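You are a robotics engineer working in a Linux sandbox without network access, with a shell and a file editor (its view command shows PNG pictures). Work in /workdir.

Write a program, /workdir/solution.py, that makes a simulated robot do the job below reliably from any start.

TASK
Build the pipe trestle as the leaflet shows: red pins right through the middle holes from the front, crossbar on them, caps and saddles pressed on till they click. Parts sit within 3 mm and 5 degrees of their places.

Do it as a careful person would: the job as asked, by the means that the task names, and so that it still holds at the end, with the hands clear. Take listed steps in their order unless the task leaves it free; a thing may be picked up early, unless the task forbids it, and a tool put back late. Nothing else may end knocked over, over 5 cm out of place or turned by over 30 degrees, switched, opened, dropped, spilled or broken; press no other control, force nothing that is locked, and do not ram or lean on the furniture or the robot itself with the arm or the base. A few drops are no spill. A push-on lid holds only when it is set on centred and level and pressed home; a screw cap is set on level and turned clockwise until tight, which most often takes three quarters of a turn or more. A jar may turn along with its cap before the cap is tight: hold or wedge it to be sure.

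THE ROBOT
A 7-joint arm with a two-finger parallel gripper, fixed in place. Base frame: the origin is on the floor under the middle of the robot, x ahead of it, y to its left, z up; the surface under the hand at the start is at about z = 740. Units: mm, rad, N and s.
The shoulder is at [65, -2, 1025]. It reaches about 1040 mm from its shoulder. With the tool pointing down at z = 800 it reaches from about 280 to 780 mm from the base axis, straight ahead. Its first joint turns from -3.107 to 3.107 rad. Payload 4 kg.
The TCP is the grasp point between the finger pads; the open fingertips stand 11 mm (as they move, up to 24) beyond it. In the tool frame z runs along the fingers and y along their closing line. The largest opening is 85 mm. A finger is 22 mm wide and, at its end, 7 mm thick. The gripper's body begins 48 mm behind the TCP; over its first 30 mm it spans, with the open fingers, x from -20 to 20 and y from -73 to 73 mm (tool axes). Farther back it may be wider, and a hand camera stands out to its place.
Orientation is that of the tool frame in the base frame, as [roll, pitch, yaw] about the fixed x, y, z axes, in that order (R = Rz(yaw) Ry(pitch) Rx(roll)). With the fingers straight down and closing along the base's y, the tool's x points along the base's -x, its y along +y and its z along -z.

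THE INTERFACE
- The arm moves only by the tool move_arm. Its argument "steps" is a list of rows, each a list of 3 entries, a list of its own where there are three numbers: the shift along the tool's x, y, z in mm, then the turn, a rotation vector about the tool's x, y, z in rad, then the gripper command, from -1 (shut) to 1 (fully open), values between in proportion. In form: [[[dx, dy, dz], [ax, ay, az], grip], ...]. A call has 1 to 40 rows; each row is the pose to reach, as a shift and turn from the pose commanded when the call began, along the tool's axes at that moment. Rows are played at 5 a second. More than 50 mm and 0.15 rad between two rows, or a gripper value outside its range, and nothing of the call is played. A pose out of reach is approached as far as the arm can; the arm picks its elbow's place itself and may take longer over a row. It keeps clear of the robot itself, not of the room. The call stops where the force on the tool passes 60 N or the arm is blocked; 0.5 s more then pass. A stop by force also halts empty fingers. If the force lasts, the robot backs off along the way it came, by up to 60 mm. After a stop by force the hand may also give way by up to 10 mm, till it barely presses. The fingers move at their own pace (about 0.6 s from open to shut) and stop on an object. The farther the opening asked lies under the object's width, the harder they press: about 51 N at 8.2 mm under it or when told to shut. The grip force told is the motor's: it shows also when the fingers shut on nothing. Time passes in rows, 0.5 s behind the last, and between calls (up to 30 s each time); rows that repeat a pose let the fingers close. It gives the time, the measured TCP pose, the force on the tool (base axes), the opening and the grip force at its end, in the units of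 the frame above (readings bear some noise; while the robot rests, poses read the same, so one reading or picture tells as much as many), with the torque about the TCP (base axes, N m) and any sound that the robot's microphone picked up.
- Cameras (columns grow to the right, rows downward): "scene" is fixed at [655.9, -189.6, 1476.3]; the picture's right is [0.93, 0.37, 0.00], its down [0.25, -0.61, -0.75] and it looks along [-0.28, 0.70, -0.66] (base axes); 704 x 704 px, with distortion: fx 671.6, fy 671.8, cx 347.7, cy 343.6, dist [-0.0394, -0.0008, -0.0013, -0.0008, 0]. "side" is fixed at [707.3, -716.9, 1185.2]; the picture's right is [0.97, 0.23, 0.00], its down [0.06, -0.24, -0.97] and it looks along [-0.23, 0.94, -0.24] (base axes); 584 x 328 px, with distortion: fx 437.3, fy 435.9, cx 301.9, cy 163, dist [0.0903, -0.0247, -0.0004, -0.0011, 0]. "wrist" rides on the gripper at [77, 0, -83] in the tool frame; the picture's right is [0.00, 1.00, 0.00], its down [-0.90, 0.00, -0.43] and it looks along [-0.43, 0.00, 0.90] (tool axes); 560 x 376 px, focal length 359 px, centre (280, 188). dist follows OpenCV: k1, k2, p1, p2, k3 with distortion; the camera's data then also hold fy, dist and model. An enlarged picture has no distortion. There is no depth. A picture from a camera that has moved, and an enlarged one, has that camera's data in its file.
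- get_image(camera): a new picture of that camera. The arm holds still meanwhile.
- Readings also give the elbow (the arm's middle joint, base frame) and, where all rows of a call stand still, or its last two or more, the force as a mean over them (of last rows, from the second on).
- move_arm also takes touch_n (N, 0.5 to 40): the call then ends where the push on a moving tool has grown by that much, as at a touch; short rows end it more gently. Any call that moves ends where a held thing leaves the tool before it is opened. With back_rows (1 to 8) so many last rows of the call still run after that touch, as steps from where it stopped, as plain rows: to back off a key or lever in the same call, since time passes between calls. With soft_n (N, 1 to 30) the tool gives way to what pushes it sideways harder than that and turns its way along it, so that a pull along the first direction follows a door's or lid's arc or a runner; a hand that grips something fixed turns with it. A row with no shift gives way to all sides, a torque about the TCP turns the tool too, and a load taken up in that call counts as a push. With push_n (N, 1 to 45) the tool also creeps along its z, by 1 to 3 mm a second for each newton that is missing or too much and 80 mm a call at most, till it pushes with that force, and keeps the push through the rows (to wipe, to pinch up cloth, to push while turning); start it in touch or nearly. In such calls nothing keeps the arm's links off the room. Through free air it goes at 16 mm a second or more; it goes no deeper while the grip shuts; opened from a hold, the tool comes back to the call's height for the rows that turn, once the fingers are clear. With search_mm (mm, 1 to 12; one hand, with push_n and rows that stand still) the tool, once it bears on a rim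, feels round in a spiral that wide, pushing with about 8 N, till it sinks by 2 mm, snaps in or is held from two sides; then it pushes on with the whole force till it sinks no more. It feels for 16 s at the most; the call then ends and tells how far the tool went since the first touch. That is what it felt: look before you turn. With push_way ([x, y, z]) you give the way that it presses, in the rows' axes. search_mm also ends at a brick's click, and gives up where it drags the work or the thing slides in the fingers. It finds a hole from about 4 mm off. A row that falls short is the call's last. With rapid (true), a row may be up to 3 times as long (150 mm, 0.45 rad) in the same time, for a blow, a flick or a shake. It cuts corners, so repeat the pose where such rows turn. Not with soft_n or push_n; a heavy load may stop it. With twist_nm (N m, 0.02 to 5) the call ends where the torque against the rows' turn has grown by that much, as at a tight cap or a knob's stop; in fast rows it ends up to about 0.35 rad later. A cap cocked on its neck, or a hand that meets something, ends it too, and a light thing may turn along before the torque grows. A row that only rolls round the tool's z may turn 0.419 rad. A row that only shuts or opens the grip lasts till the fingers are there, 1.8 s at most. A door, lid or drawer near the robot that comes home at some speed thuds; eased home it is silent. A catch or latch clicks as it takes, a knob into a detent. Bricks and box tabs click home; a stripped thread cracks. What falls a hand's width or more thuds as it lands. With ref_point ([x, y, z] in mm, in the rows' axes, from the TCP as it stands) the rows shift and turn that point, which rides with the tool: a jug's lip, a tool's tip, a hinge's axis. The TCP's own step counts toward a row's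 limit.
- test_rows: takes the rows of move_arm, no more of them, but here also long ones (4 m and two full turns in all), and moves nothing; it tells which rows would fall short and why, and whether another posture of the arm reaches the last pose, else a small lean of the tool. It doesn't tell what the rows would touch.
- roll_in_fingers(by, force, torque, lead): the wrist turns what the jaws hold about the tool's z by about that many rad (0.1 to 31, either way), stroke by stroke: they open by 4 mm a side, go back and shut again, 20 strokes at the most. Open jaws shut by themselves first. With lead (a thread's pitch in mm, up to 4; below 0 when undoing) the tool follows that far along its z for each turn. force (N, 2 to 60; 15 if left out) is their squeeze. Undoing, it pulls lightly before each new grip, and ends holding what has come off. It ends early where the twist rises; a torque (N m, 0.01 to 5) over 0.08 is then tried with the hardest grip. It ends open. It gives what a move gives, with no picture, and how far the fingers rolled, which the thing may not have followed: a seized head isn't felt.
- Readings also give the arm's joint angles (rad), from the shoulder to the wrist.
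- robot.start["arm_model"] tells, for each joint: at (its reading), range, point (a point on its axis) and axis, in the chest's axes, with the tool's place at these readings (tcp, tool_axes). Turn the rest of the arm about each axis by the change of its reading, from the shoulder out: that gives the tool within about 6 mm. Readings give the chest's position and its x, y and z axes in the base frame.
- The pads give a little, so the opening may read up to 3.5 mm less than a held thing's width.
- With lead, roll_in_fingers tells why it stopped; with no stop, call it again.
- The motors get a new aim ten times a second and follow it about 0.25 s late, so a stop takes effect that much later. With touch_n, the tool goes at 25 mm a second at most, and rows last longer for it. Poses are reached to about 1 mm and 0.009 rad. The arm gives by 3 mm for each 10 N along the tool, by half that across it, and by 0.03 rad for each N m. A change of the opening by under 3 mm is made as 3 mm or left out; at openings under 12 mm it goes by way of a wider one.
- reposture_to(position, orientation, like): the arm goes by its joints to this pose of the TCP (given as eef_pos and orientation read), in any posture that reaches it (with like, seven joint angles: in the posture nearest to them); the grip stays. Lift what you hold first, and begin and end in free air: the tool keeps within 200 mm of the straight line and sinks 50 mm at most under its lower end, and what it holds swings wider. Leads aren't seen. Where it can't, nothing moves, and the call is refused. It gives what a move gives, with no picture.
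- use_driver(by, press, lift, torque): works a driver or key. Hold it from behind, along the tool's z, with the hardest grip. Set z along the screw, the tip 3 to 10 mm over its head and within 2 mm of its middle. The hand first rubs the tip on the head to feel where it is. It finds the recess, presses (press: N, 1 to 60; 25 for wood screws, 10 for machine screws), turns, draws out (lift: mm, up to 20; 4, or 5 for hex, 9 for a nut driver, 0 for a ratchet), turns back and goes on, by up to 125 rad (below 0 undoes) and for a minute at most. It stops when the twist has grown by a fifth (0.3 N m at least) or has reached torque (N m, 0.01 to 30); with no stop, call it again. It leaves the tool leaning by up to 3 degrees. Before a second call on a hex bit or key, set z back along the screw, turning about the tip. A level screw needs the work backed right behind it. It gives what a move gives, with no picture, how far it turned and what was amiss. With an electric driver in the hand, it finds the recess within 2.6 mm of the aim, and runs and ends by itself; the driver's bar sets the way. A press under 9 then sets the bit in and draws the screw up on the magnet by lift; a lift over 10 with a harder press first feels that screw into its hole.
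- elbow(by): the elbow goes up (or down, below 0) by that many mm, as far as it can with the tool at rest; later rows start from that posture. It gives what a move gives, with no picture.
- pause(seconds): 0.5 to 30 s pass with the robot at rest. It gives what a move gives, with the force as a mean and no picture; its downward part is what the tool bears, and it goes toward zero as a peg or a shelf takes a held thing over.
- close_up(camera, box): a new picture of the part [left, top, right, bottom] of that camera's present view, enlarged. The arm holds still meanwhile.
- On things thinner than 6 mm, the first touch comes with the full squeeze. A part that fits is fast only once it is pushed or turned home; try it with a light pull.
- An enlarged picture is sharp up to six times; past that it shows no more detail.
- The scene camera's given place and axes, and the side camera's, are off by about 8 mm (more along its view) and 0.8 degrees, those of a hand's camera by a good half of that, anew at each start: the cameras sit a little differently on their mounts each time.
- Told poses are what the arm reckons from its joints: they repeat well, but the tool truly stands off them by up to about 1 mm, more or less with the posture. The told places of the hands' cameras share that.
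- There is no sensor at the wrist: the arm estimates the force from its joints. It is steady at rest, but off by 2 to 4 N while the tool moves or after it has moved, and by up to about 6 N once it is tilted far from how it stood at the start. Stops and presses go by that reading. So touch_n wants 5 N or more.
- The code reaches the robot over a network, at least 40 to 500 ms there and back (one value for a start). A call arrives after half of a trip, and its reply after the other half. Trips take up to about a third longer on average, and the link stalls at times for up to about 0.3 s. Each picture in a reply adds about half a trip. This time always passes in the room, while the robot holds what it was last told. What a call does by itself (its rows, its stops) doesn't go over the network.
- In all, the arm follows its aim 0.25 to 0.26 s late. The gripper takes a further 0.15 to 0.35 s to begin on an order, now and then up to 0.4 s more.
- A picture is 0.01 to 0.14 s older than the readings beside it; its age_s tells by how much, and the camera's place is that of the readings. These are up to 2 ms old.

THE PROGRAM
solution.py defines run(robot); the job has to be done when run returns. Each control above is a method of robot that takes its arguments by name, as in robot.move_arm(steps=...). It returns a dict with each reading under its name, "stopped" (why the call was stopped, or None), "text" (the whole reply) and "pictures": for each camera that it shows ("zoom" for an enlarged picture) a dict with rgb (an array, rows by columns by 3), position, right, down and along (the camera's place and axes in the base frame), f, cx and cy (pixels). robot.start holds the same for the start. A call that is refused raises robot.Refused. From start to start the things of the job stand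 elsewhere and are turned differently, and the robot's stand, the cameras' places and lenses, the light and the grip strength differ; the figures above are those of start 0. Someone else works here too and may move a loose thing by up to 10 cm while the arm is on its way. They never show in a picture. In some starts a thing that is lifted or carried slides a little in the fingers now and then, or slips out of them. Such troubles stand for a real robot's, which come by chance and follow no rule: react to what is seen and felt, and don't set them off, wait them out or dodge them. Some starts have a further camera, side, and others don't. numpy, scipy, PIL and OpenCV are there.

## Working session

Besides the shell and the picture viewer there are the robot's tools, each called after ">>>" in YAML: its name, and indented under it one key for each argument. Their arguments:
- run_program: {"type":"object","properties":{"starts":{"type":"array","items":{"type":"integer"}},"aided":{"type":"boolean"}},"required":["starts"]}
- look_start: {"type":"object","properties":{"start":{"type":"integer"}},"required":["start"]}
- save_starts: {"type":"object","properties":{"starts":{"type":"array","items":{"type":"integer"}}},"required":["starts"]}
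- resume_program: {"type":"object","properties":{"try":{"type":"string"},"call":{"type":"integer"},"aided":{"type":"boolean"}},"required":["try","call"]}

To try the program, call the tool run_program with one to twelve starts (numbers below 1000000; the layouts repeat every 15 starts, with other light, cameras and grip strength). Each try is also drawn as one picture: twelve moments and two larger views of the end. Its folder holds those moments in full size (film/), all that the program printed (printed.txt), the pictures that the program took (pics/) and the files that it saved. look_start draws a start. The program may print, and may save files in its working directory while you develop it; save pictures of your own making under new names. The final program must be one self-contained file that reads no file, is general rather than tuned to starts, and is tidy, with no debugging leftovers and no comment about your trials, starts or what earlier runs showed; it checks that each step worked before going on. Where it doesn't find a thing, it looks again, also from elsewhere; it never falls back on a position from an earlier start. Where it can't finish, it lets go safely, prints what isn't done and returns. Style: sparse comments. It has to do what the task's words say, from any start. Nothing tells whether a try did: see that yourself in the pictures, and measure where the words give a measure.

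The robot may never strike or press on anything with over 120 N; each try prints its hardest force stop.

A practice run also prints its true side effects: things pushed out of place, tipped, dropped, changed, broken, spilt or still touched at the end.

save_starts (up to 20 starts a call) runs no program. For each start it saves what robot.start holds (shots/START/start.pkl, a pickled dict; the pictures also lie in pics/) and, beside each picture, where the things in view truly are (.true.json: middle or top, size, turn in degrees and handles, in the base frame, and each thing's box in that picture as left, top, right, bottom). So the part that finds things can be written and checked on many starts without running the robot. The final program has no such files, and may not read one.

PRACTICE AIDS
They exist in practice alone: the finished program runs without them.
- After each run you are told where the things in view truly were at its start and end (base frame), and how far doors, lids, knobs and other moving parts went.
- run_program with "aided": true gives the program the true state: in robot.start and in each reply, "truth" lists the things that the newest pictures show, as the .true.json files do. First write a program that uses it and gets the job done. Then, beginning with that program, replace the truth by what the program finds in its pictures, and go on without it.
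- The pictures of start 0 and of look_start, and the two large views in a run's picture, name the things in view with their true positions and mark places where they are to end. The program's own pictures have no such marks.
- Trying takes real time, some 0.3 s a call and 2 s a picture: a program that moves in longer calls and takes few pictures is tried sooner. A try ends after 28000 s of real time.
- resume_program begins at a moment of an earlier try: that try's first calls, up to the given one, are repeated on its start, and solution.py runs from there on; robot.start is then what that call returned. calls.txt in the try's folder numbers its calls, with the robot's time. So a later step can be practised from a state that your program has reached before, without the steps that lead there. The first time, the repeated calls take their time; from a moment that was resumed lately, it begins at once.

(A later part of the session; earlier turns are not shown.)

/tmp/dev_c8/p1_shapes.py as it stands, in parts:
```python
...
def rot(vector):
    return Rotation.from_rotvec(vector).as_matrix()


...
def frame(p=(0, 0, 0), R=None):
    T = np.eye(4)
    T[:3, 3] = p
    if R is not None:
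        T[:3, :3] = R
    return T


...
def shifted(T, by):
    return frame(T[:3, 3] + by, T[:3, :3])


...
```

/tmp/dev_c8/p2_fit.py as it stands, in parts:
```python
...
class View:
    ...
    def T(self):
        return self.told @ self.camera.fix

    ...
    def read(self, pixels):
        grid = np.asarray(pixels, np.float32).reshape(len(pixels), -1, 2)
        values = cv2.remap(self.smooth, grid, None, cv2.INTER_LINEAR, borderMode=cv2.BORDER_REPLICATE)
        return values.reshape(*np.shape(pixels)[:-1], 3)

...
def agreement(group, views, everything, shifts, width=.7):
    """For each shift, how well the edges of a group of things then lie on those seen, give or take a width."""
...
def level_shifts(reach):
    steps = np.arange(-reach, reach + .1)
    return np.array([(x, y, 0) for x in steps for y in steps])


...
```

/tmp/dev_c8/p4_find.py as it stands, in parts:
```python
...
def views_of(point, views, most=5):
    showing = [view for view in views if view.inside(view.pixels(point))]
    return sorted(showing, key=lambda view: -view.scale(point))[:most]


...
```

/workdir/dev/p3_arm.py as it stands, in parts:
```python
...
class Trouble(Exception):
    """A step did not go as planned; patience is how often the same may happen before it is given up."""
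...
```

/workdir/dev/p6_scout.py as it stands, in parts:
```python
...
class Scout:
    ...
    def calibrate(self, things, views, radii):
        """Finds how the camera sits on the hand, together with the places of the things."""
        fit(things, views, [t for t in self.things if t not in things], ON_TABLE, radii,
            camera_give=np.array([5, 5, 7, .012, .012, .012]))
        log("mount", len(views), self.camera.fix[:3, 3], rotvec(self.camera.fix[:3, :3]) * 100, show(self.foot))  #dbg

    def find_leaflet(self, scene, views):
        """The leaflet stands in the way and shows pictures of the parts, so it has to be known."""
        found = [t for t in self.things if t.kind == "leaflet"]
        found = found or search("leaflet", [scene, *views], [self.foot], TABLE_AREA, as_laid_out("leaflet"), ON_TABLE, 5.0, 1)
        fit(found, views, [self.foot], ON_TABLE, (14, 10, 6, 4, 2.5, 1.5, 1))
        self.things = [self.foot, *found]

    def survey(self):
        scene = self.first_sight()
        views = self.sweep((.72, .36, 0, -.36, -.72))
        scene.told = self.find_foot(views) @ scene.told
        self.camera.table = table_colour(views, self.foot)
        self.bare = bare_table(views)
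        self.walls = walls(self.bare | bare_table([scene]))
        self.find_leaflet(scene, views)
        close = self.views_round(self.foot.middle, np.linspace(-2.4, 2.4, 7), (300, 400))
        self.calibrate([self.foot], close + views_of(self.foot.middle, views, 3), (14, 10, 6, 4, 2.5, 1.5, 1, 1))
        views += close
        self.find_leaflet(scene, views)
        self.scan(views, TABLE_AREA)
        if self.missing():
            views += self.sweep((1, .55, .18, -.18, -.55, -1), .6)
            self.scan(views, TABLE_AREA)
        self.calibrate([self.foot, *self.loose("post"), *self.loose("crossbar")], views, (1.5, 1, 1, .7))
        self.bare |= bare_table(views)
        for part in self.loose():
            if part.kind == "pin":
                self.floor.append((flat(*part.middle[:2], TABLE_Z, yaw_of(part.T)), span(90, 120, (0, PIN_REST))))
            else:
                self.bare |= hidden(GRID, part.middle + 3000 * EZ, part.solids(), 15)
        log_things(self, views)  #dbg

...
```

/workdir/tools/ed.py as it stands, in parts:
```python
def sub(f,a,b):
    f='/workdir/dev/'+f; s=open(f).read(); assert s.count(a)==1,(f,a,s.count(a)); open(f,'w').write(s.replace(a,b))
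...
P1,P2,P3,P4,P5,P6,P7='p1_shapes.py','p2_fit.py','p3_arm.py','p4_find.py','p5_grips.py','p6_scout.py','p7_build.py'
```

```bash
cd /workdir && cat dev/p7_build.py
```

```text
# ---------------------------------------------------------------- building

class Builder(Scout):
    def __init__(self, robot):
        super().__init__(robot)
        self.as_gripped, self.failed_grips = None, []

    # Planning

    def effort(self, part, poses, width, shifts=(), most_lean=1.08, play=PLAY):
        """The cost of having the hand at each pose; infinite where it cannot be, also when shifted or drawn back."""
        lean = np.arccos(np.clip(-poses[:, 2, 2], -1, 1))
        stops = [poses @ frame((0, 0, -back)) for back in (0, HOVER / 2, HOVER)]
        stops = np.stack(stops + [frame(shift) @ poses for shift in shifts], 1)
        fine = np.flatnonzero(lean < most_lean)
        fine = fine[reachable(stops[fine]).all(1)]
        fine = fine[clearance(poses[fine], hand(width)[:2] + hand(width + play), self.floor, 3) > 2]
        gap = clearance(stops[fine].reshape(-1, 4, 4), hand(width + play), self.obstacles(part), 20)
        gap = gap.reshape(-1, stops.shape[1]).min(1)
        _, twist, _, roll, _ = posture(poses[fine])
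        cost = np.full(len(poses), np.inf)
        cost[fine] = np.where(gap > 1.5, 50 * lean[fine] * (1 + lean[fine]) + 8 * twist + roll ** 2 + 60 / np.maximum(gap, 1), np.inf)
        for T in self.failed_grips:
            cost += 80 * ((np.linalg.norm(poses[:, :3, 3] - T[:3, 3], axis=1) < 15) & (poses[:, :3, 0] @ T[:3, 0] > .95))
        return cost

    def efforts(self, part, T, **options):
        """The cost of each of the kind's grips on the part standing at T."""
        costs = []
        for grip in KIT[part.kind].grips:
            lever = np.hypot(*(T[:2, :3] @ (grip.point - part.shape.middle)))
            costs.append(self.effort(part, T @ grip.poses, grip.width, **options) + grip.cost + (lever / 8) ** 2)
        return np.concatenate(costs)

    def free_spots(self, part):
        """Up to three bare spots of the table, well apart, with room for the part and the hand."""
        reach = part.shape.radius + 15
        radius = np.hypot(*(GRID - SHOULDER)[:, :2].T)
        spots = [p for p in GRID[self.bare & (radius > 380) & (radius < 680) & ~(GRID[:, :2] % 30).any(1)]
                 if self.bare[np.linalg.norm(GRID - p, axis=1) < reach].mean() > .98]
        room = clearance([frame(p) for p in spots], [(frame(), span(1, 1, (0, 200)))], self.obstacles(part), reach + 50)
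        ranked = sorted((np.linalg.norm(p - part.middle) / 6 + abs(np.hypot(*(p - SHOULDER)[:2]) - 540) / 4 - r, i)
                        for i, (p, r) in enumerate(zip(spots, room)) if r > reach)
        chosen = []
        for _, i in ranked:
            if len(chosen) < 3 and all(np.linalg.norm(spots[i] - p) > 100 for p in chosen):
                chosen.append(spots[i])
        return chosen

    def resting_places(self, part):
        """Ways to set the part down, as the pose when let go and the pose once it lies. The crossbar may tip over."""
        shape, tips = part.shape, (0, .65, -.65) if part.kind == "crossbar" else (0,)
        square = [R for R in shape.rests if np.abs(R).max(1).min() > .999]
        for spot, R, S, quarter, tip in itertools.product(self.free_spots(part), square, shape.turns, range(4), tips):
            R = rot(EZ * (polar(frame(spot))[0] + quarter * np.pi / 2)) @ R @ S[:3, :3]
            yield shape.resting(R @ rot(EX * tip), spot[:2]), shape.resting(R, spot[:2])

    def plan(self, part, place):
        """A grip for the part, with either its pose at the seat or a resting place that gets it nearer to one."""
        kind = KIT[part.kind]
        grips = [(grip, G) for grip in kind.grips for G in grip.poses]
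        shifts = [-place.way * kind.depth / 2, -place.way * (kind.depth + kind.standoff)]
        seats = np.array([self.efforts(part, place.goal @ S, shifts=shifts, most_lean=.6) + cost for S, cost in kind.variants])
        if part.kind == "pin":  # its tilt shows best with the camera on the side of its tip
            seats += [45 * (G[1, 0] < 0) for _, G in grips]
        take, onward = self.efforts(part, part.T), seats.min(0)
        rests = list(self.resting_places(part)) if (take + onward).min() > 150 else []
        if rests:
            put = np.array([self.efforts(part, T, play=SLIGHT) + 70 + 30 * apart(T, lying)[1] for T, lying in rests])
            retake = np.array([self.efforts(part, lying) for _, lying in rests])
            for _ in range(3):
                detours = put + (retake + onward).min(1)[:, None]
                onward = np.minimum(onward, detours.min(0))
        k = (take + onward).argmin()
        log("plan", place, "cost", (take + onward)[k], "rests", len(rests), "direct", onward[k] == seats[:, k].min(), "w", grips[k][0].width, grips[k][0].point, "lean", np.degrees(np.arccos(min(1, -(part.T @ grips[k][1])[2, 2]))), "side", grips[k][1][1, 0])  #dbg
        if np.isinf((take + onward)[k]):
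            return None
        if onward[k] < seats[:, k].min():
            return *grips[k], None, rests[detours[:, k].argmin()]
        return *grips[k], kind.variants[seats[:, k].argmin()][0], None

    def awkward_grip(self, part):
        """A grip that comes askew or takes the part shallowly, with the pose in which it then holds the part."""
        options, own, pivot = [], Thing(part.kind, frame()).solids(), frame((0, 0, 14))
        twists = (0, .3, -.3, .6, -.6) if part.kind in SMALL else (0,)
        for grip, lean, twist, back in itertools.product(KIT[part.kind].grips, np.linspace(-.48, .48, 9), twists, (0, 3, 6, 10)):
            askew = np.hypot(lean, twist)
            width = grip.width * (1 + askew / 2)
            poses = grip.poses @ backed(pivot @ turn((lean, 0, twist), 1) @ inverse(pivot), back)
            costs = self.effort(part, part.T @ poses, width) + grip.cost + 200 * askew + 8 * back
            options += [(costs[k], grip, width, poses[k], backed(grip.poses[k], back)) for k in np.flatnonzero(costs < np.inf)]
        for _, grip, width, G, hold in sorted(options, key=lambda option: option[0]):
            if (clearance([G], hand(width + PLAY), own)[0] > 2
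                    and all(clearance([G], [pad], own)[0] < -4 for pad in hand(grip.width / 3)[:2])):
                log("awkward", part.kind, grip.point, "cost", _, "askew", apart(G, hold)[1])  #dbg
                return grip, G, hold
        raise Lost(part, "lies where no grip suits it")

    # Handling

    def confirm(self, part, shifts, give):
        """Measures a loose part from where the hand is and tells how far off it was."""
        view, before = self.snap(top_spots(part), 15), part.T
        self.refit(part, [view], give)
        stayed = part.T, part.score, 1.2 * part.evidence
        part.T = shifted(before, align([part], view, self.things, shifts))
        if self.refit(part, [view]) < LIKELY or part.evidence < stayed[2]:
            part.T, part.score = stayed[:2]
        return np.linalg.norm(part.middle - carry(before, part.shape.middle)) if part.score > LIKELY else np.inf

    def take(self, part, grip, G, hold):
        arm, spare = self.arm, grip.width * apart(G, hold)[1] / 2
        arm.opening = grip.width + spare + PLAY
        self.failed_grips.append(part.T @ G)
        self.go(backed(part.T @ G, HOVER))
        if self.confirm(part, level_shifts(6), ON_TABLE) > 9:
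            raise Lost(part, "is not where it was")
        T = part.T @ G
        arm.slide(backed(T, HOVER - 20), rest=0)
        if arm.slide(T, rest=0, touch_n=10):
            arm.trim(T)
            along = np.outer(np.arange(-110, 110), unit(np.cross(T[:3, 1], EZ)))
            if self.confirm(part, along, np.array([.5, .5, 0, 0, 0, .01])) < 3:
                arm.set_opening(0)
        if arm.opening or not -4 < arm.width - grip.width < 4 + 2 * spare:
            self.let_go(grip.width + spare + PLAY)
            raise Lost(part, "could not be gripped")
        self.failed_grips.pop()
        slack = inverse(arm.T) @ T
        arm.held, arm.held_width = part, min(arm.width, grip.width)
        arm.in_hand = self.as_gripped = frame(slack[:3, 3] * (1, 0, 1), rot(rotvec(slack[:3, :3]) * EY)) @ inverse(hold)
        lifted = shifted(T, 30 * EZ)
        arm.slide(lifted if reachable(lifted) and self.gap(lifted) >= self.gap(backed(T, 30)) else backed(T, 30))

    def let_go(self, opening):
        self.arm.held = None
        self.arm.set_opening(opening)
        self.arm.back_off()

    def check_hold(self):
        """Sees how the part sits in the fingers: it may have sunk, or swung with its heavy end down."""
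        arm, part = self.arm, self.arm.held
        part.T = before = arm.T @ self.as_gripped
        across, pads = arm.T[:3, 1], carry(arm.T, (0, 0, 12))
        level = unit(np.cross(across, EZ))
        axes = np.c_[level, across, np.cross(level, across)]
        lever = np.cross(part.middle - pads, across)[2]
        droop, doubt = across * np.copysign(1, lever), 1.15 if abs(lever) > 8 else 1.35
        view = self.snap(carry(part.T, part.shape.corners[:8] if part.kind == "pin" else part.shape.corners), 12)
        part.T = shifted(before, align([part], view, self.things, np.outer(np.arange(0, 28), -axes[:, 2])))
        score = self.refit(part, [view], np.array([.15, 1, 5, 0, 0, 0]), axes=axes)
        risen = (part.T - before)[:3, 3] @ axes[:, 2] > 1.5
        sunk, evidence, swung = part.T if score > .3 and not risen else before, max(part.evidence, 0) * doubt, before
        log_hold(self, before, "sunk")  #dbg
        for swing, turning in [(0, 0)] + [(swing, .2) for swing in KIT[part.kind].swings]:
            part.T = frame(pads, rot(droop * swing)) @ shifted(before, -pads)
            part.T = shifted(part.T, align([part], view, self.things, level_shifts(12 if turning == 0 else 8)[:, [0, 2, 1]] @ axes.T / 2))
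            fit([part], [view], self.others(part), np.array([1.5, 1, 4, 0, turning, 0]), (2, 1.5, 1, .7, .5, .5), axes)
            log_hold(self, before, "swung")  #dbg
            if turning and part.evidence > evidence:
                swung, evidence = part.T, part.evidence
            elif not turning and part.evidence > evidence + 5:
                sunk, evidence = part.T, part.evidence * doubt
        part.T = swung if apart(before, swung)[1] > .03 else sunk
        arm.in_hand = inverse(arm.T) @ part.T
        log_hold(self, before, "chosen")  #dbg

    def set_down(self, T, lying):
        arm, part = self.arm, self.arm.held
        self.go(shifted(T @ inverse(arm.in_hand), 45 * EZ))
        self.check_hold()
        arm.trim(shifted(T @ inverse(arm.in_hand), 20 * EZ))
        arm.slide(shifted(T @ inverse(arm.in_hand), -15 * EZ), 3, touch_n=6)
        self.let_go(arm.width + (PLAY if self.gap(arm.T) > 6 else SLIGHT))
        part.T, self.things = lying, self.others(part)
        self.study(part.kind, part.body, lying)
        if part.kind in self.missing():
            raise Lost(part, "did not stay where it was put")

    def put_away(self):
        """Sets the held part down on a free spot."""
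        part, G = self.arm.held, inverse(self.arm.in_hand)
        rests = [rest for rest in self.resting_places(part) if np.allclose(*rest)]
        costs = self.effort(part, np.array([shifted(T @ G, 3 * EZ) for T, _ in rests]).reshape(-1, 4, 4), self.arm.width)
        if not np.isfinite(costs).any():
            raise Trouble(f"there is no room to set the {part.kind} down")
        self.set_down(*rests[costs.argmin()])

    def sight(self, place, host, R):
        """Measures the thing that takes the part, with the hand turned as it will be there."""
        for again in (False, True):
            view, before = self.look(host, place.mouth(host), R, 10 if host.kind == "post" else 25), host.T
            host.T = shifted(before, align(self.built(), view, self.things, level_shifts(6)))
            score = self.refit(host, [view], np.array([3, 3, 0, 0, 0, .02 if host.kind == "post" else .002]))
            if score > LIKELY and (again or apart(before, host.T)[0] < 3.5):
                return
            host.T = before
            if not again:
                self.find_foot(self.views_round(self.foot.middle, FOUR_SIDES, (400,)))
        raise Trouble(f"the {host.kind} is not where it was")

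    def given_way(self, place):
        """How far the trestle has been pushed back at the place, turning about its far end."""
        view, pivot = self.snap(), self.foot.T @ frame((-1.5 * place.x, 0, 0))
        pushes, merits = np.arange(-3, 20), []
        log_align(self.built(), view, self.things, pushes)  #dbg
        for push in pushes:
            moved = [Thing(t.kind, pivot @ turn(EZ, push / (2.5 * place.x)) @ inverse(pivot) @ t.T) for t in self.built()]
            merits.append(agreement(moved, [view], [*moved, self.arm.held], np.outer((-.25, .25), place.way)).max())
        return pushes[np.argmax(merits - .1 * np.tanh(np.abs(pushes) / 6))] if max(merits) > .33 else np.inf

    def enters(self, place, T):
        """Goes in by stages and tells whether the trestle stayed; it slides too easily for a miss to be felt."""
        kind, before = KIT[place.kind], min(self.given_way(place), 1)
        for depth in kind.stages:
            if not self.arm.slide(shifted(T, place.way * (depth - kind.depth)), 3, touch_n=9):
                return False
            pushed = self.given_way(place)
            log("stage", depth, pushed - before); log_stage(self)  #dbg
            if pushed > before + 2:
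                return False
        return True

    def insert(self, place, S):
        arm, part, kind = self.arm, self.arm.held, KIT[place.kind]
        for nudge in kind.nudges:
            for host in place.hosts:
                self.sight(place, host, (place.goal @ S @ inverse(arm.in_hand))[:3, :3])
            goal, way = place.goal @ nudge @ S, place.way
            self.go(shifted(goal @ inverse(arm.in_hand), -way * (kind.depth + kind.standoff)))
            self.check_hold()
            T, clicks = goal @ inverse(arm.in_hand), arm.clicks
            mouth, left = shifted(T, -way * (kind.depth + 5)), kind.depth
            if not reachable([T, mouth], .1).all():
                raise Trouble(f"the {part.kind} has swung too far in the fingers")
            arm.trim(mouth, carry(arm.in_hand, kind.lead))
            for force in (8, 12) if not kind.stages or self.enters(place, T) else ():
                arm.slide(shifted(T, way * 4), 3, touch_n=force)
                left = (goal - part.T)[:3, 3] @ way
                log("left", place, left, (goal - part.T)[:3, 3], "F", arm.force)  #dbg
                if not 6 < left < kind.depth - 8:
                    break
            if left < 6:
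                if kind.clicks and arm.clicks == clicks:
                    arm.press(way, 28)
                place.part, place.clicked, part.placed = part, arm.clicks > clicks, True
                self.let_go(arm.width + 12)
                part.T = shifted(place.goal, -way * max(0, place.misfit(part)[0]))
                return
            arm.slide(shifted(T, -way * (kind.depth + kind.standoff)), 6)
        raise Trouble(f"the {part.kind} does not go in")

    def push_home(self, place):
        """Pushes the part on with the fingertips."""
        arm, part, kind, way = self.arm, place.part, KIT[place.kind], place.way
        travel = max(0, place.misfit(part)[0])
        options = [(cost, push.width, T) for push in kind.pushes for T, cost in
                   zip(part.T @ push.poses, self.effort(part, part.T @ push.poses, push.width, [way * (travel + 3)], .5))]
        cost, width, T = min(options, key=lambda option: option[0])
        if np.isinf(cost):
            raise Trouble(f"the fingertips cannot get at the {part.kind}")
        arm.opening, clicks = width, arm.clicks
        self.go(backed(T, 35))
        if not arm.slide(T, 5, touch_n=10):
            arm.back_off()
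            return
        arm.trim(T)
        arm.slide(shifted(T, way * (travel + 18 if kind.clicks else travel + 9)), 3, touch_n=8 if place.kind == "pin" else 12)
        if kind.clicks and arm.clicks == clicks:
            arm.press(way, 45)
        if kind.clicks and arm.clicks == clicks:
            arm.slide(shifted(arm.aim, way * 5), 1.5, rest=0)
        log("pushed", place, "clicks", arm.clicks - clicks, "F", arm.force)  #dbg
        place.clicked |= arm.clicks > clicks
        arm.slide(T, rest=2)
        arm.slide(backed(T, 35))
        part.T = place.goal

    def secure(self, place):
        """Checks that the part sits in its place, and pushes it home where it does not."""
        part, kind = place.part, KIT[place.kind]
        for pushes in range(4):
            view = self.look(part, top_spots(part), self.arm.aim[:3, :3])
            part.T = shifted(part.T, align([part], view, self.things, np.outer(np.arange(-6, 12), -place.way)))
            self.refit(part, [view], np.array([2, 2, 2, .01, .01, .03]))
            short, aside, askew = place.misfit(part)
            log("!! misfit", place, "short", short, "aside", aside, "askew", np.degrees(askew), "score", float(part.score), "clicked", place.clicked)  #dbg
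            if part.score < .35 or aside > 4 or askew > .15:
                break
            if short < (3.5 if place.clicked else 2) and (place.clicked or not kind.clicks or pushes > 1):
                part.T = place.goal
                return
            if pushes < 3:
                self.push_home(place)
        place.part, part.placed = None, False
        raise Lost(part, "does not sit right")

    def choose(self, place):
        """The loose part to take next: one that has fallen, else the nearest."""
        if not self.loose(place.kind):
            self.scan(self.sweep((.9, .45, 0, -.45, -.9), -.6), TABLE_AREA)
        if not self.loose(place.kind):
            raise Lost(Thing(place.kind, place.goal), "is not to be seen", 2)
        return min(self.loose(place.kind), key=lambda t: (t.T[2, 2] > .999, np.linalg.norm(t.middle - place.goal[:3, 3])))

    def bring(self, place):
        """Takes a part to its place, or one step nearer to a grip that suits the place."""
        part = self.choose(place)
        plan = self.plan(part, place)
        if not plan:
            self.take(part, *self.awkward_grip(part))
            return self.put_away()
        grip, G, S, rest = plan
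        self.take(part, grip, G, G)
        if rest:
            self.set_down(*rest)
        else:
            self.insert(place, S)

    def fill(self, place):
        sought, troubles = None, []
        for _ in range(24):
            try:
                if sought:
                    self.find_again(sought, place)
                    sought = None
                if self.arm.held:
                    self.put_away()
                if not place.part:
                    self.bring(place)
                if place.part:
                    return self.secure(place)
            except Trouble as trouble:
                print(f"{place}: {trouble}")
                log("!! trouble", place, trouble)  #dbg
                sought = trouble.thing if isinstance(trouble, Lost) else sought
                troubles.append(str(trouble))
                if troubles.count(str(trouble)) > trouble.patience:
                    break
        raise Trouble(f"the {place} could not be fitted")

    def prepare(self):
        for last in (False, False, True):
            try:
                return self.survey()
            except Trouble as trouble:
                if last:
                    raise
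                print(f"Looking round: {trouble}")

    def withdraw(self):
        """Lets go of anything held and lifts the hand clear."""
        arm = self.arm
        with contextlib.suppress(Trouble):
            if arm.held:
                self.put_away()
        with contextlib.suppress(Trouble):
            if arm.held:
                arm.slide(shifted(arm.aim, EZ * (TABLE_Z - arm.aim[2, 3])), 5, touch_n=8)
                self.let_go(arm.width + PLAY)
        with contextlib.suppress(Trouble):
            self.go(self.parked())


def run(robot):
    builder, left = Builder(robot), ["the whole trestle"]
    try:
        builder.prepare()
        left = places_on(builder.foot)
        while left:
            builder.fill(left[0])
            left.pop(0)
    except Trouble as trouble:
        print(f"Stopped: {trouble}. Not done:", ", ".join(map(str, left)))
    else:
        print("The trestle is built.")
    builder.withdraw()
```

```bash
cd /workdir && cp -r dev /tmp/dev_c9 && cat > /tmp/e8.py <<'EOF'
exec(open('/workdir/tools/ed.py').read())
sub(P6,'''    def find_leaflet(self, scene, views):''','''    def find_mount(self, close, far):
        """Calibrates on the foot, starting from how it seems to move as the hand turns round it."""
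        shifts, weights = 2 * level_shifts(20), 1.0
        seen = np.ravel([shifts[agreement([self.foot], [view], [], shifts, 2.0).argmax(), :2] for view in close])
        if len(close) > 2:
            A = np.vstack([np.c_[np.eye(2), -view.T[:2, :2]] for view in close])
            for _ in range(4):
                x = np.linalg.lstsq((A.T * weights).T, seen * weights, rcond=None)[0]
                weights = 1 / np.hypot(1, (A @ x - seen) / 3)
            self.foot.T = shifted(self.foot.T, (*x[:2], 0))
            self.camera.fix = self.camera.fix @ frame((*x[2:] * .6, 0), rot(np.array([-x[3], x[2], 0]) * .4 / 350))
        self.calibrate([self.foot], close + views_of(self.foot.middle, far, 3), (8, 6, 4, 2.5, 1.5, 1, 1))
        if self.foot.score < .7:
            self.camera.fix = frame()
            raise Trouble("the views of the foot do not agree")

    def find_leaflet(self, scene, views):''')
sub(P6,'''        self.calibrate([self.foot], close + views_of(self.foot.middle, views, 3), (14, 10, 6, 4, 2.5, 1.5, 1, 1))
''','''        self.find_mount(close, views)
''')
EOF
python3 /tmp/e8.py && python3 tools/build.py dev && grep -n "class Camera" -A22 dev/p2_fit.py && grep -h " mount " runs/02[2-5]*/log.txt | awk '{print $NF}' | sort -n | head -20; grep -n "SURE\b.*=" dev/*.py | head -3; cat dev/surveyonly.py
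```

```text
dev 1928 lines
5:class Camera:
6-    """Holds the correction to a camera's told pose, in its own axes, and the table's colour as it shows it."""
7-
8-    def __init__(self):
9-        self.fix, self.table = np.eye(4), np.full(3, 128.0)
10-
11-
12-def sharpness(rgb):
13-    """By what factor some more blur flattens the strongest edges."""
14-    def slope(blur):
15-        grey = cv2.GaussianBlur(rgb.mean(2), (0, 0), blur)
16-        return cv2.magnitude(cv2.Sobel(grey, -1, 1, 0), cv2.Sobel(grey, -1, 0, 1)) + 1e-3
17-
18-    fine, coarse = slope(.7), slope(1.5)
19-    return np.median((fine / coarse)[fine >= np.percentile(fine, 99.5)])
20-
21-
22-class View:
23-    def __init__(self, picture, told, camera, hand):
24-        self.rgb = np.asarray(picture["rgb"], np.float32)
25-        self.f, self.centre = picture["f"], np.array([picture["cx"], picture["cy"]]) - .5
26-        if "dist" in picture:
27-            K = np.array([[self.f, 0, self.centre[0]], [0, picture.get("fy", self.f), self.centre[1]], [0, 0, 1]])
-211
96
184
306
721
859
864
881
888
895
899
902
902
905
918
930
931
933
936
939
dev/p4_find.py:5:LIKELY, SURE, CERTAIN = .45, .65, .72
def _fill(self, place):
    for p in places_on(self.foot):
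        if p.kind == "post": 
            try: self.plan(self.loose("post")[0], p)
            except Trouble as e: log("!! plan", e)
    raise Trouble("survey only")
Builder.fill = _fill
```

```bash
cd /workdir && grep -h " mount " runs/02[2-5]*/log.txt | grep -o "sc [0-9.]*" | sort | uniq -c; grep -h " mount " runs/025*307/log.txt
```

```text
      1 sc 0.40
      1 sc 0.50
      1 sc 0.55
      1 sc 0.56
      1 sc 0.81
      1 sc 0.84
      3 sc 0.89
      3 sc 0.90
     13 sc 0.91
     13 sc 0.92
     14 sc 0.93
     11 sc 0.94
     10 sc 0.95
      1 sc 0.96
[41] mount 10 [-23.82  -5.26   4.65] [-0.83  6.2   0.53] foot (538.2 92.2 767.0) yaw 67.1 tilt 0.0 sc 0.50 ev 96
[248] mount 29 [-24.74  -5.26   4.91] [-0.81  6.43  0.8 ] foot (538.2 92.2 767.0) yaw 67.0 tilt 0.0 sc 0.40 ev -211
```

>>> run_program:
  starts: [307,124]
  aided: true

```text
start 307: the program ran to its end; ended at 691 s after 300 calls; force stops 0; side effects: none; picture: runs/026_start307/film.png
truly, at the start (base frame, mm): trestle foot middle [548.0, 97.0, 767.0], turned 67.0 degrees; sleeved crossbar middle [400.0, 275.0, 758.0], turned -86.0 degrees; trestle post middle [363.0, 107.0, 825.0], turned -19.0 degrees; locking pin middle [402.0, -196.0, 755.0], turned -90.0 degrees; trestle post middle [504.0, 296.0, 825.0], turned 148.0 degrees; locking pin middle [402.0, -256.0, 755.0], turned -90.0 degrees; post cap middle [489.0, -240.0, 750.0], turned -118.0 degrees; pipe saddle middle [594.0, -191.0, 755.0], turned -77.0 degrees; post cap middle [471.0, -336.0, 750.0], turned -98.0 degrees; pipe saddle middle [633.0, -321.0, 755.0], turned -97.0 degrees; leaflet middle [800.0, -62.0, 873.0], turned -94.0 degrees; pin rest middle [399.0, -226.0, 748.0], turned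 -90.0 degrees
truly, at the end (base frame, mm): 
truly, parts that move: brown sample box lid flap turns from 90 (shut) to 0 (open) degrees: 0 at the start, 0 to 0 on the way, 0 at the end; brown sample box left lid wing turns from 90 (shut) to 0 (open) degrees: 0 at the start, 0 to 0 on the way, 0 at the end
left cap: the cap slipped out of the fingers
left cap: the arm was stopped on its way
left cap: the arm was stopped on its way
left cap: the arm was stopped on its way
left cap: the arm was stopped on its way
left cap: the arm was stopped on its way
Stopped: the left cap could not be fitted. Not done: left cap, right cap, left saddle, right saddle

start 124: the program ran to its end; ended at 863 s after 436 calls; force stops 0; side effects: none; picture: runs/026_start124/film.png
truly, at the start (base frame, mm): trestle foot middle [451.0, 326.0, 767.0], turned 136.0 degrees; sleeved crossbar middle [227.0, 370.0, 758.0], turned 127.0 degrees; trestle post middle [217.0, 266.0, 825.0], turned -104.0 degrees; locking pin middle [545.0, 99.0, 755.0], turned -72.0 degrees; trestle post middle [283.0, 506.0, 825.0], turned 162.0 degrees; locking pin middle [564.0, 42.0, 755.0], turned -72.0 degrees; post cap middle [648.0, 170.0, 750.0], turned 177.0 degrees; pipe saddle middle [687.0, 231.0, 755.0], turned 55.0 degrees; post cap middle [743.0, 181.0, 750.0], turned -73.0 degrees; pipe saddle middle [782.0, 281.0, 755.0], turned -10.0 degrees; leaflet middle [623.0, 521.0, 873.0], turned -47.0 degrees; pin rest middle [551.0, 69.0, 748.0], turned -72.0 degrees
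truly, at the end (base frame, mm): trestle foot middle [449.0, 325.0, 767.0], turned 137.0 degrees; sleeved crossbar middle [449.0, 324.0, 869.0], turned -43.0 degrees; trestle post middle [522.0, 257.0, 837.0], turned -133.0 degrees; locking pin middle [530.0, 266.0, 846.0], turned 137.0 degrees; trestle post middle [375.0, 392.0, 837.0], turned 137.0 degrees; locking pin middle [383.0, 400.0, 846.0], turned 137.0 degrees; post cap middle [522.0, 257.0, 921.0], turned 47.0 degrees; pipe saddle middle [475.0, 300.0, 883.0], turned -42.0 degrees; post cap middle [375.0, 392.0, 921.0], turned -43.0 degrees; pipe saddle middle [422.0, 348.0, 883.0], turned 137.0 degrees; leaflet middle [623.0, 521.0, 873.0], turned -47.0 degrees
truly, parts that move: brown sample box lid flap turns from 90 (shut) to 0 (open) degrees: 0 at the start, 0 to 0 on the way, 0 at the end; brown sample box left lid wing turns from 90 (shut) to 0 (open) degrees: 0 at the start, 0 to 0 on the way, 0 at the end; brown sample box lid turns from 90 (shut) to 0 (open) degrees: 0 at the start, 0 to 0 on the way, 0 at the end; brown sample box right lid wing turns from 90 (shut) to 0 (open) degrees: 0 at the start, 0 to 0 on the way, 0 at the end
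Looking round: the views of the foot do not agree
left cap: the cap slipped out of the fingers
left cap: the cap could not be gripped
The trestle is built.
```

```bash
cd /workdir && grep -n " mount \|!!" runs/026_start124/log.txt | head -30; echo; grep -n " mount \|!! trouble" runs/026_start307/log.txt; tail -60 runs/026_start307/log.txt | cut -c1-220; tail -40 runs/026_start307/calls.txt | cut -c1-250
```

```text
29:[41] mount 10 [6.93 1.34 3.2 ] [ 2.72 -0.66 -0.51] foot (618.2 448.6 767.0) yaw -47.3 tilt 0.0 sc 0.35 ev -202
56:[83] mount 10 [ 2.11 -2.42 -5.87] [ 0.73  0.18 -0.45] foot (451.3 326.3 767.0) yaw 136.4 tilt 0.0 sc 0.91 ev 893
62:[83] mount 17 [ 1.83 -2.23 -5.77] [ 0.78  0.26 -0.45] foot (451.3 326.3 767.0) yaw 136.4 tilt 0.0 sc 0.92 ev 1327
106:[102] !! misfit left post short 0.25 aside 0.61 askew 0.05 score 0.97 clicked False
140:[122] !! misfit right post short 0.24 aside 0.42 askew 0.09 score 0.97 clicked False
182:[150] !! misfit left pin short 0.11 aside 1.55 askew 0.09 score 1.00 clicked False
257:[206] !! misfit right pin short -0.15 aside 1.51 askew 0.48 score 1.00 clicked False
298:[236] !! misfit crossbar short -1.26 aside 0.57 askew 0.54 score 0.84 clicked False
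316:[250] !! trouble left cap the cap slipped out of the fingers
388:[303] !! trouble left cap the cap could not be gripped
440:[337] !! misfit left cap short 0.25 aside 0.34 askew 0.07 score 0.99 clicked True
470:[359] !! misfit right cap short -0.17 aside 0.38 askew 0.14 score 0.99 clicked True
498:[380] !! misfit left saddle short -1.42 aside 1.13 askew 1.08 score 0.91 clicked True
556:[426] !! misfit right saddle short 0.33 aside 1.00 askew 0.98 score 0.96 clicked False
567:[435] !! misfit right saddle short -0.38 aside 0.56 askew 0.40 score 0.98 clicked True

27:[41] mount 10 [ 0.39 -7.73  0.64] [ 0.85  0.06 -0.37] foot (547.6 96.9 767.0) yaw 66.7 tilt 0.0 sc 0.93 ev 981
33:[41] mount 17 [ 0.13 -8.09  0.81] [ 0.73  0.12 -0.18] foot (547.6 96.9 767.0) yaw 66.6 tilt 0.0 sc 0.93 ev 1352
249:[170] !! trouble left cap the cap slipped out of the fingers
304:[219] !! trouble left cap the arm was stopped on its way
306:[220] !! trouble left cap the arm was stopped on its way
354:[260] !! trouble left cap the arm was stopped on its way
356:[261] !! trouble left cap the arm was stopped on its way
403:[300] !! trouble left cap the arm was stopped on its way
[255] fit#56 saddle (594.0 -190.7 755.5) yaw 103.7 tilt 0.0 sc 0.86 ev 188 true [594.0, -191.0, 755.0] -77.0
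[255] fit#57 cap (323.1 118.8 750.5) yaw 56.6 tilt 180.0 sc 0.96 ev 158 true [489.0, -240.0, 750.0] -118.0
[255] search cap 0.33/0.39/-17 0.27/0.25/-47 0.24/0.18/-79 0.22/0.27/-32 0.22/0.19/-55 0.21/0.19/-61 best cap (418.4 -182.5 750.5) yaw 2.1 tilt 0.0 sc 0.39 ev -18
[255] search cap 0.37/0.33/-31 0.35/0.26/-56 0.34/0.30/-34 0.33/0.45/0 0.33/0.51/4 0.29/0.28/-49 0.28/0.21/-69 0.28/0.32/-30 0.27/0.30/-36 0.27/0.32/-33 0.26/0.23/-50 0.24/0.28/-42 0.24/0.18/-58 0.24/0.30/-28 best cap (4
[255] blotch cap [ 170.   -101.09  754.  ] 0.23
[255] blotch cap [239.     0.91 754.  ] 0.23
[256]   mv t=576 18 [ 180.9  -59.  1036.7] err [ 1.5 -0.9 -1.1] [2. 0. 3.] F [-0.  1.  1.] w 85.10 j3,7 0.04 1.79   
[258]   mv t=582 25 [ 141.1  -74.2 1036.5] err [ 1.9 -1.4 -1.6] [-0. -5.  6.] F [1. 1. 1.] w 85.10 j3,7 0.03 -0.20   
[260]   mv t=585 24 [ 124.5  -82.1 1034. ] err [27.6  3.4  2.7] [-238.  126. 1268.] F [1. 2. 1.] w 85.10 j3,7 0.09 -0.95   out of reach, approached as far as the arm can: row 9 (row 9: the arm would meet the robot's body
[260] !! trouble left cap the arm was stopped on its way
[261]   mv t=590 22 [ 261.2  -96.6 1059.8] err [-88.2 -45.6   0.8] [-53. -63. 226.] F [-0.  0.  1.] w 85.10 j3,7 -0.01 -1.46   out of reach, approached as far as the arm can: row 15 (row 15: the arm would meet the robot'
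[261] !! trouble left cap the arm was stopped on its way
[262]   mv t=596 19 [456.5 -13.  970.2] err [-1.3  1.  -0.2] [ 3. -2.  5.] F [1. 2. 2.] w 85.10 j3,7 0.02 -2.23   
[264]   mv t=600 17 [493.3 -12.1 970.1] err [-0.5  0.7 -0.3] [ 1. -1. -0.] F [-0.  1.  1.] w 85.10 j3,7 -0.28 -0.86   
[266]   mv t=605 18 [492.6  26.  970.6] err [-0.6  0.9  0.2] [-4. -4.  6.] F [-1. -0.  1.] w 85.10 j3,7 -0.66 0.48   
[269]   mv t=611 17 [456.5  26.4 970.3] err [-0.7  1.  -0.1] [-3. -4.  2.] F [1. 0. 1.] w 85.10 j3,7 -0.85 1.90   
[270] views 4
[270] fit#58 saddle (593.9 -190.5 755.5) yaw 103.3 tilt 0.0 sc 0.92 ev 116 true [594.0, -191.0, 755.0] -77.0
[270] fit#59 cap (323.1 119.2 750.5) yaw 56.0 tilt 180.0 sc 0.97 ev 104 true [489.0, -240.0, 750.0] -118.0
[270] search cap 0.25/0.15/-64 0.21/0.16/-40 0.17/0.21/-34 0.17/0.17/-42 0.17/0.19/-40 0.16/0.24/-38 best cap (323.5 118.6 750.5) yaw 55.0 tilt 0.0 sc 0.21 ev -34
[270] search cap 0.33/0.29/-27 0.31/0.24/-35 0.29/0.25/-33 0.25/0.21/-50 0.25/0.20/-55 0.24/0.21/-45 0.24/0.27/-34 0.23/0.29/-29 0.21/0.19/-1 0.21/0.00/0 0.21/0.19/-56 0.21/0.13/-61 0.20/0.17/-44 0.20/0.29/-16 best cap (
[272]   mv t=618 13 [ 491.9   29.1 1150.7] err [-1.8  1.2 -0.2] [ 2. -3.  4.] F [0. 1. 1.] w 85.10 j3,7 -0.28 1.98   
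[274]   mv t=624 23 [ 532.6    7.  1150.4] err [-1.1  1.4 -0.5] [ 4. -4.  6.] F [-0.  1.  1.] w 85.10 j3,7 0.10 0.04   
[276]   mv t=630 23 [ 493.4  -16.4 1150.9] err [-0.9  1.3  0. ] [-0. -4.  6.] F [ 1.  2. -0.] w 85.10 j3,7 0.53 -1.90   
[277] views 3
[277] in place? cap (507.2 2.7 933.3) yaw 66.3 tilt 6.5 sc 0.44 ev -5 short 12.84 aside 3.78 askew 0.11
[277] study#4 cap [507.   5. 910.] -> cap (507.2 2.7 933.3) yaw 66.3 tilt 6.5 sc 0.44 ev -5 true [ 489. -240.  750.] [34.0, 34.0, 21.0] true [ 471. -336.  750.] [34.0, 34.0, 21.0]
[279]   mv t=637 22 [ 516.5   57.  1143. ] err [-0.5  1.2  0.1] [-4. -3.  1.] F [ 0. -1.  1.] w 85.10 j3,7 0.05 0.21   
[280]   mv t=642 21 [ 524.7  122.1 1136.8] err [-1.3  0.9  0.4] [-0. -3. -1.] F [ 1.  0. -0.] w 85.10 j3,7 -0.36 1.93   
[282]   mv t=648 23 [ 578.7  104.6 1137.1] err [-1.1  1.5  0.7] [-1. -4.  3.] F [-1.  1.  0.] w 85.10 j3,7 0.07 0.02   
[284]   mv t=654 23 [ 536.4   67.2 1136.4] err [-0.6  1.3  0. ] [ 4. -5.  8.] F [1. 2. 0.] w 85.10 j3,7 0.53 -1.87   
[285] views 3
[285] search cap 0.35/0.33/-3 0.34/0.34/-2 0.31/0.29/-10 0.29/0.32/-7 0.28/0.28/-17 0.27/0.21/-13 0.27/0.22/-16 0.27/0.28/-19 0.26/0.61/8 0.26/0.26/-11 0.25/0.25/-15 0.25/0.27/-8 0.24/0.22/-7 0.23/0.15/-35 best cap (583.
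[285] thing foot (547.7 96.7 767.0) yaw 66.6 tilt 0.0 sc 0.88 ev 28
[285] thing leaflet (782.9 -60.0 872.5) yaw -93.7 tilt 60.0 sc 0.99 ev 237
[285] thing crossbar (547.2 97.2 869.5) yaw 66.5 tilt 0.0 sc 0.81 ev 110
[285] thing post (507.3 5.3 837.0) yaw 66.6 tilt 0.0 sc 1.00 ev 89
[285] thing post (587.1 189.1 837.0) yaw 66.6 tilt 0.0 sc 1.00 ev 90
[285] thing pin (597.4 185.0 847.0) yaw 66.6 tilt 0.0 sc 0.99 ev 29
[285] thing pin (517.8 1.0 847.0) yaw 66.6 tilt 0.0 sc 1.00 ev 18
[285] thing saddle (633.0 -320.2 755.5) yaw 83.5 tilt 0.0 sc 0.87 ev 65
[285] thing saddle (593.9 -190.5 755.5) yaw 103.3 tilt 0.0 sc 0.92 ev 116
[285] thing cap (323.1 119.2 750.5) yaw 56.0 tilt 180.0 sc 0.97 ev 104
[287]   mv t=659 11 [ 426.1  -49.1 1112.9] err [-0.9  0.4  0.1] [ 0. -8.  7.] F [1. 2. 2.] w 85.10 j3,7 0.63 -2.05   
[290]   mv t=665 17 [ 526.1  -44.9 1112.5] err [-0.9  1.1 -0.3] [-1.  1.  2.] F [-1.  1.  1.] w 85.10 j3,7 0.42 -0.56   
[292]   mv t=670 18 [ 524.6   60.3 1113. ] err [-0.9  1.   0.2] [ 3. -3.  3.] F [ 2.  2. -1.] w 85.10 j3,7 0.05 0.71   
[294]   mv t=674 17 [ 424.4   60.8 1112.5] err [-1.   0.8 -0.3] [ 1. -4.  4.] F [1. 1. 1.] w 85.10 j3,7 -0.20 2.13   
[295] views 4
[295] fit#60 saddle (633.4 -320.3 755.5) yaw 83.7 tilt 0.0 sc 0.83 ev 58 true [633.0, -321.0, 755.0] -97.0
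[295] fit#61 saddle (593.9 -190.6 755.5) yaw 103.4 tilt 0.0 sc 0.84 ev 190 true [594.0, -191.0, 755.0] -77.0
[295] fit#62 cap (323.2 119.1 750.5) yaw 56.0 tilt 180.0 sc 0.96 ev 156 true [489.0, -240.0, 750.0] -118.0
[295] search cap 0.34/0.38/-20 0.27/0.24/-51 0.26/0.00/0 0.25/0.13/-94 0.22/0.17/-59 0.21/0.20/-54 best cap (323.2 119.4 750.5) yaw 56.7 tilt 180.0 sc 0.00 ev 0
[295] search cap 0.40/0.33/-35 0.39/0.32/-40 0.34/0.42/-4 0.34/0.52/5 0.33/0.27/-44 0.29/0.32/-35 0.27/0.22/-56 0.27/0.31/-34 0.27/0.30/-36 0.26/0.32/-35 0.26/0.50/4 0.25/0.23/-59 0.25/0.20/-48 0.24/0.30/-31 best cap (41
[295] blotch cap [170.   -98.09 754.  ] 0.24
[295] blotch cap [239.     3.91 754.  ] 0.23
[296]   mv t=682 18 [ 177.8  -54.7 1037.2] err [-0.9  0.2 -0.6] [ 4. -2.  5.] F [2. 1. 1.] w 85.10 j3,7 0.07 1.75   
[298]   mv t=688 25 [ 138.6  -70.  1036.9] err [-0.2  0.3 -1.2] [-2. -1.  4.] F [2. 1. 1.] w 85.10 j3,7 0.02 -0.21   
[300]   mv t=691 24 [ 123.4  -77.  1035.1] err [26.8  6.6  3.8] [-249.  128. 1324.] F [1. 1. 2.] w 85.10 j3,7 0.08 -0.88   out of reach, approached as far as the arm can: row 9 (row 9: the arm would meet the robot's body
[300] !! trouble left cap the arm was stopped on its way
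[300] cpu 41.50
261 589.7 s move_arm
262 595.5 s move_arm
263 595.7 s get_image
264 600.1 s move_arm
265 600.4 s get_image
266 604.9 s move_arm
267 605.2 s get_image
268 606.8 s elbow
269 611.0 s move_arm
270 611.2 s get_image
271 614.5 s elbow
272 617.9 s move_arm
273 618.2 s close_up
274 623.7 s move_arm
275 624.0 s close_up
276 629.6 s move_arm
277 629.9 s close_up
278 632.0 s elbow
279 637.2 s move_arm
280 642.2 s move_arm
281 642.5 s get_image
282 648.1 s move_arm
283 648.4 s get_image
284 653.9 s move_arm
285 654.2 s get_image
286 656.3 s elbow
287 659.3 s move_arm
288 659.6 s get_image
289 660.9 s elbow
290 665.0 s move_arm
291 665.3 s get_image
292 669.9 s move_arm
293 670.2 s get_image
294 674.5 s move_arm
295 674.8 s get_image
296 681.5 s move_arm
297 681.8 s close_up
298 687.7 s move_arm
299 688.0 s close_up
300 690.8 s move_arm
```

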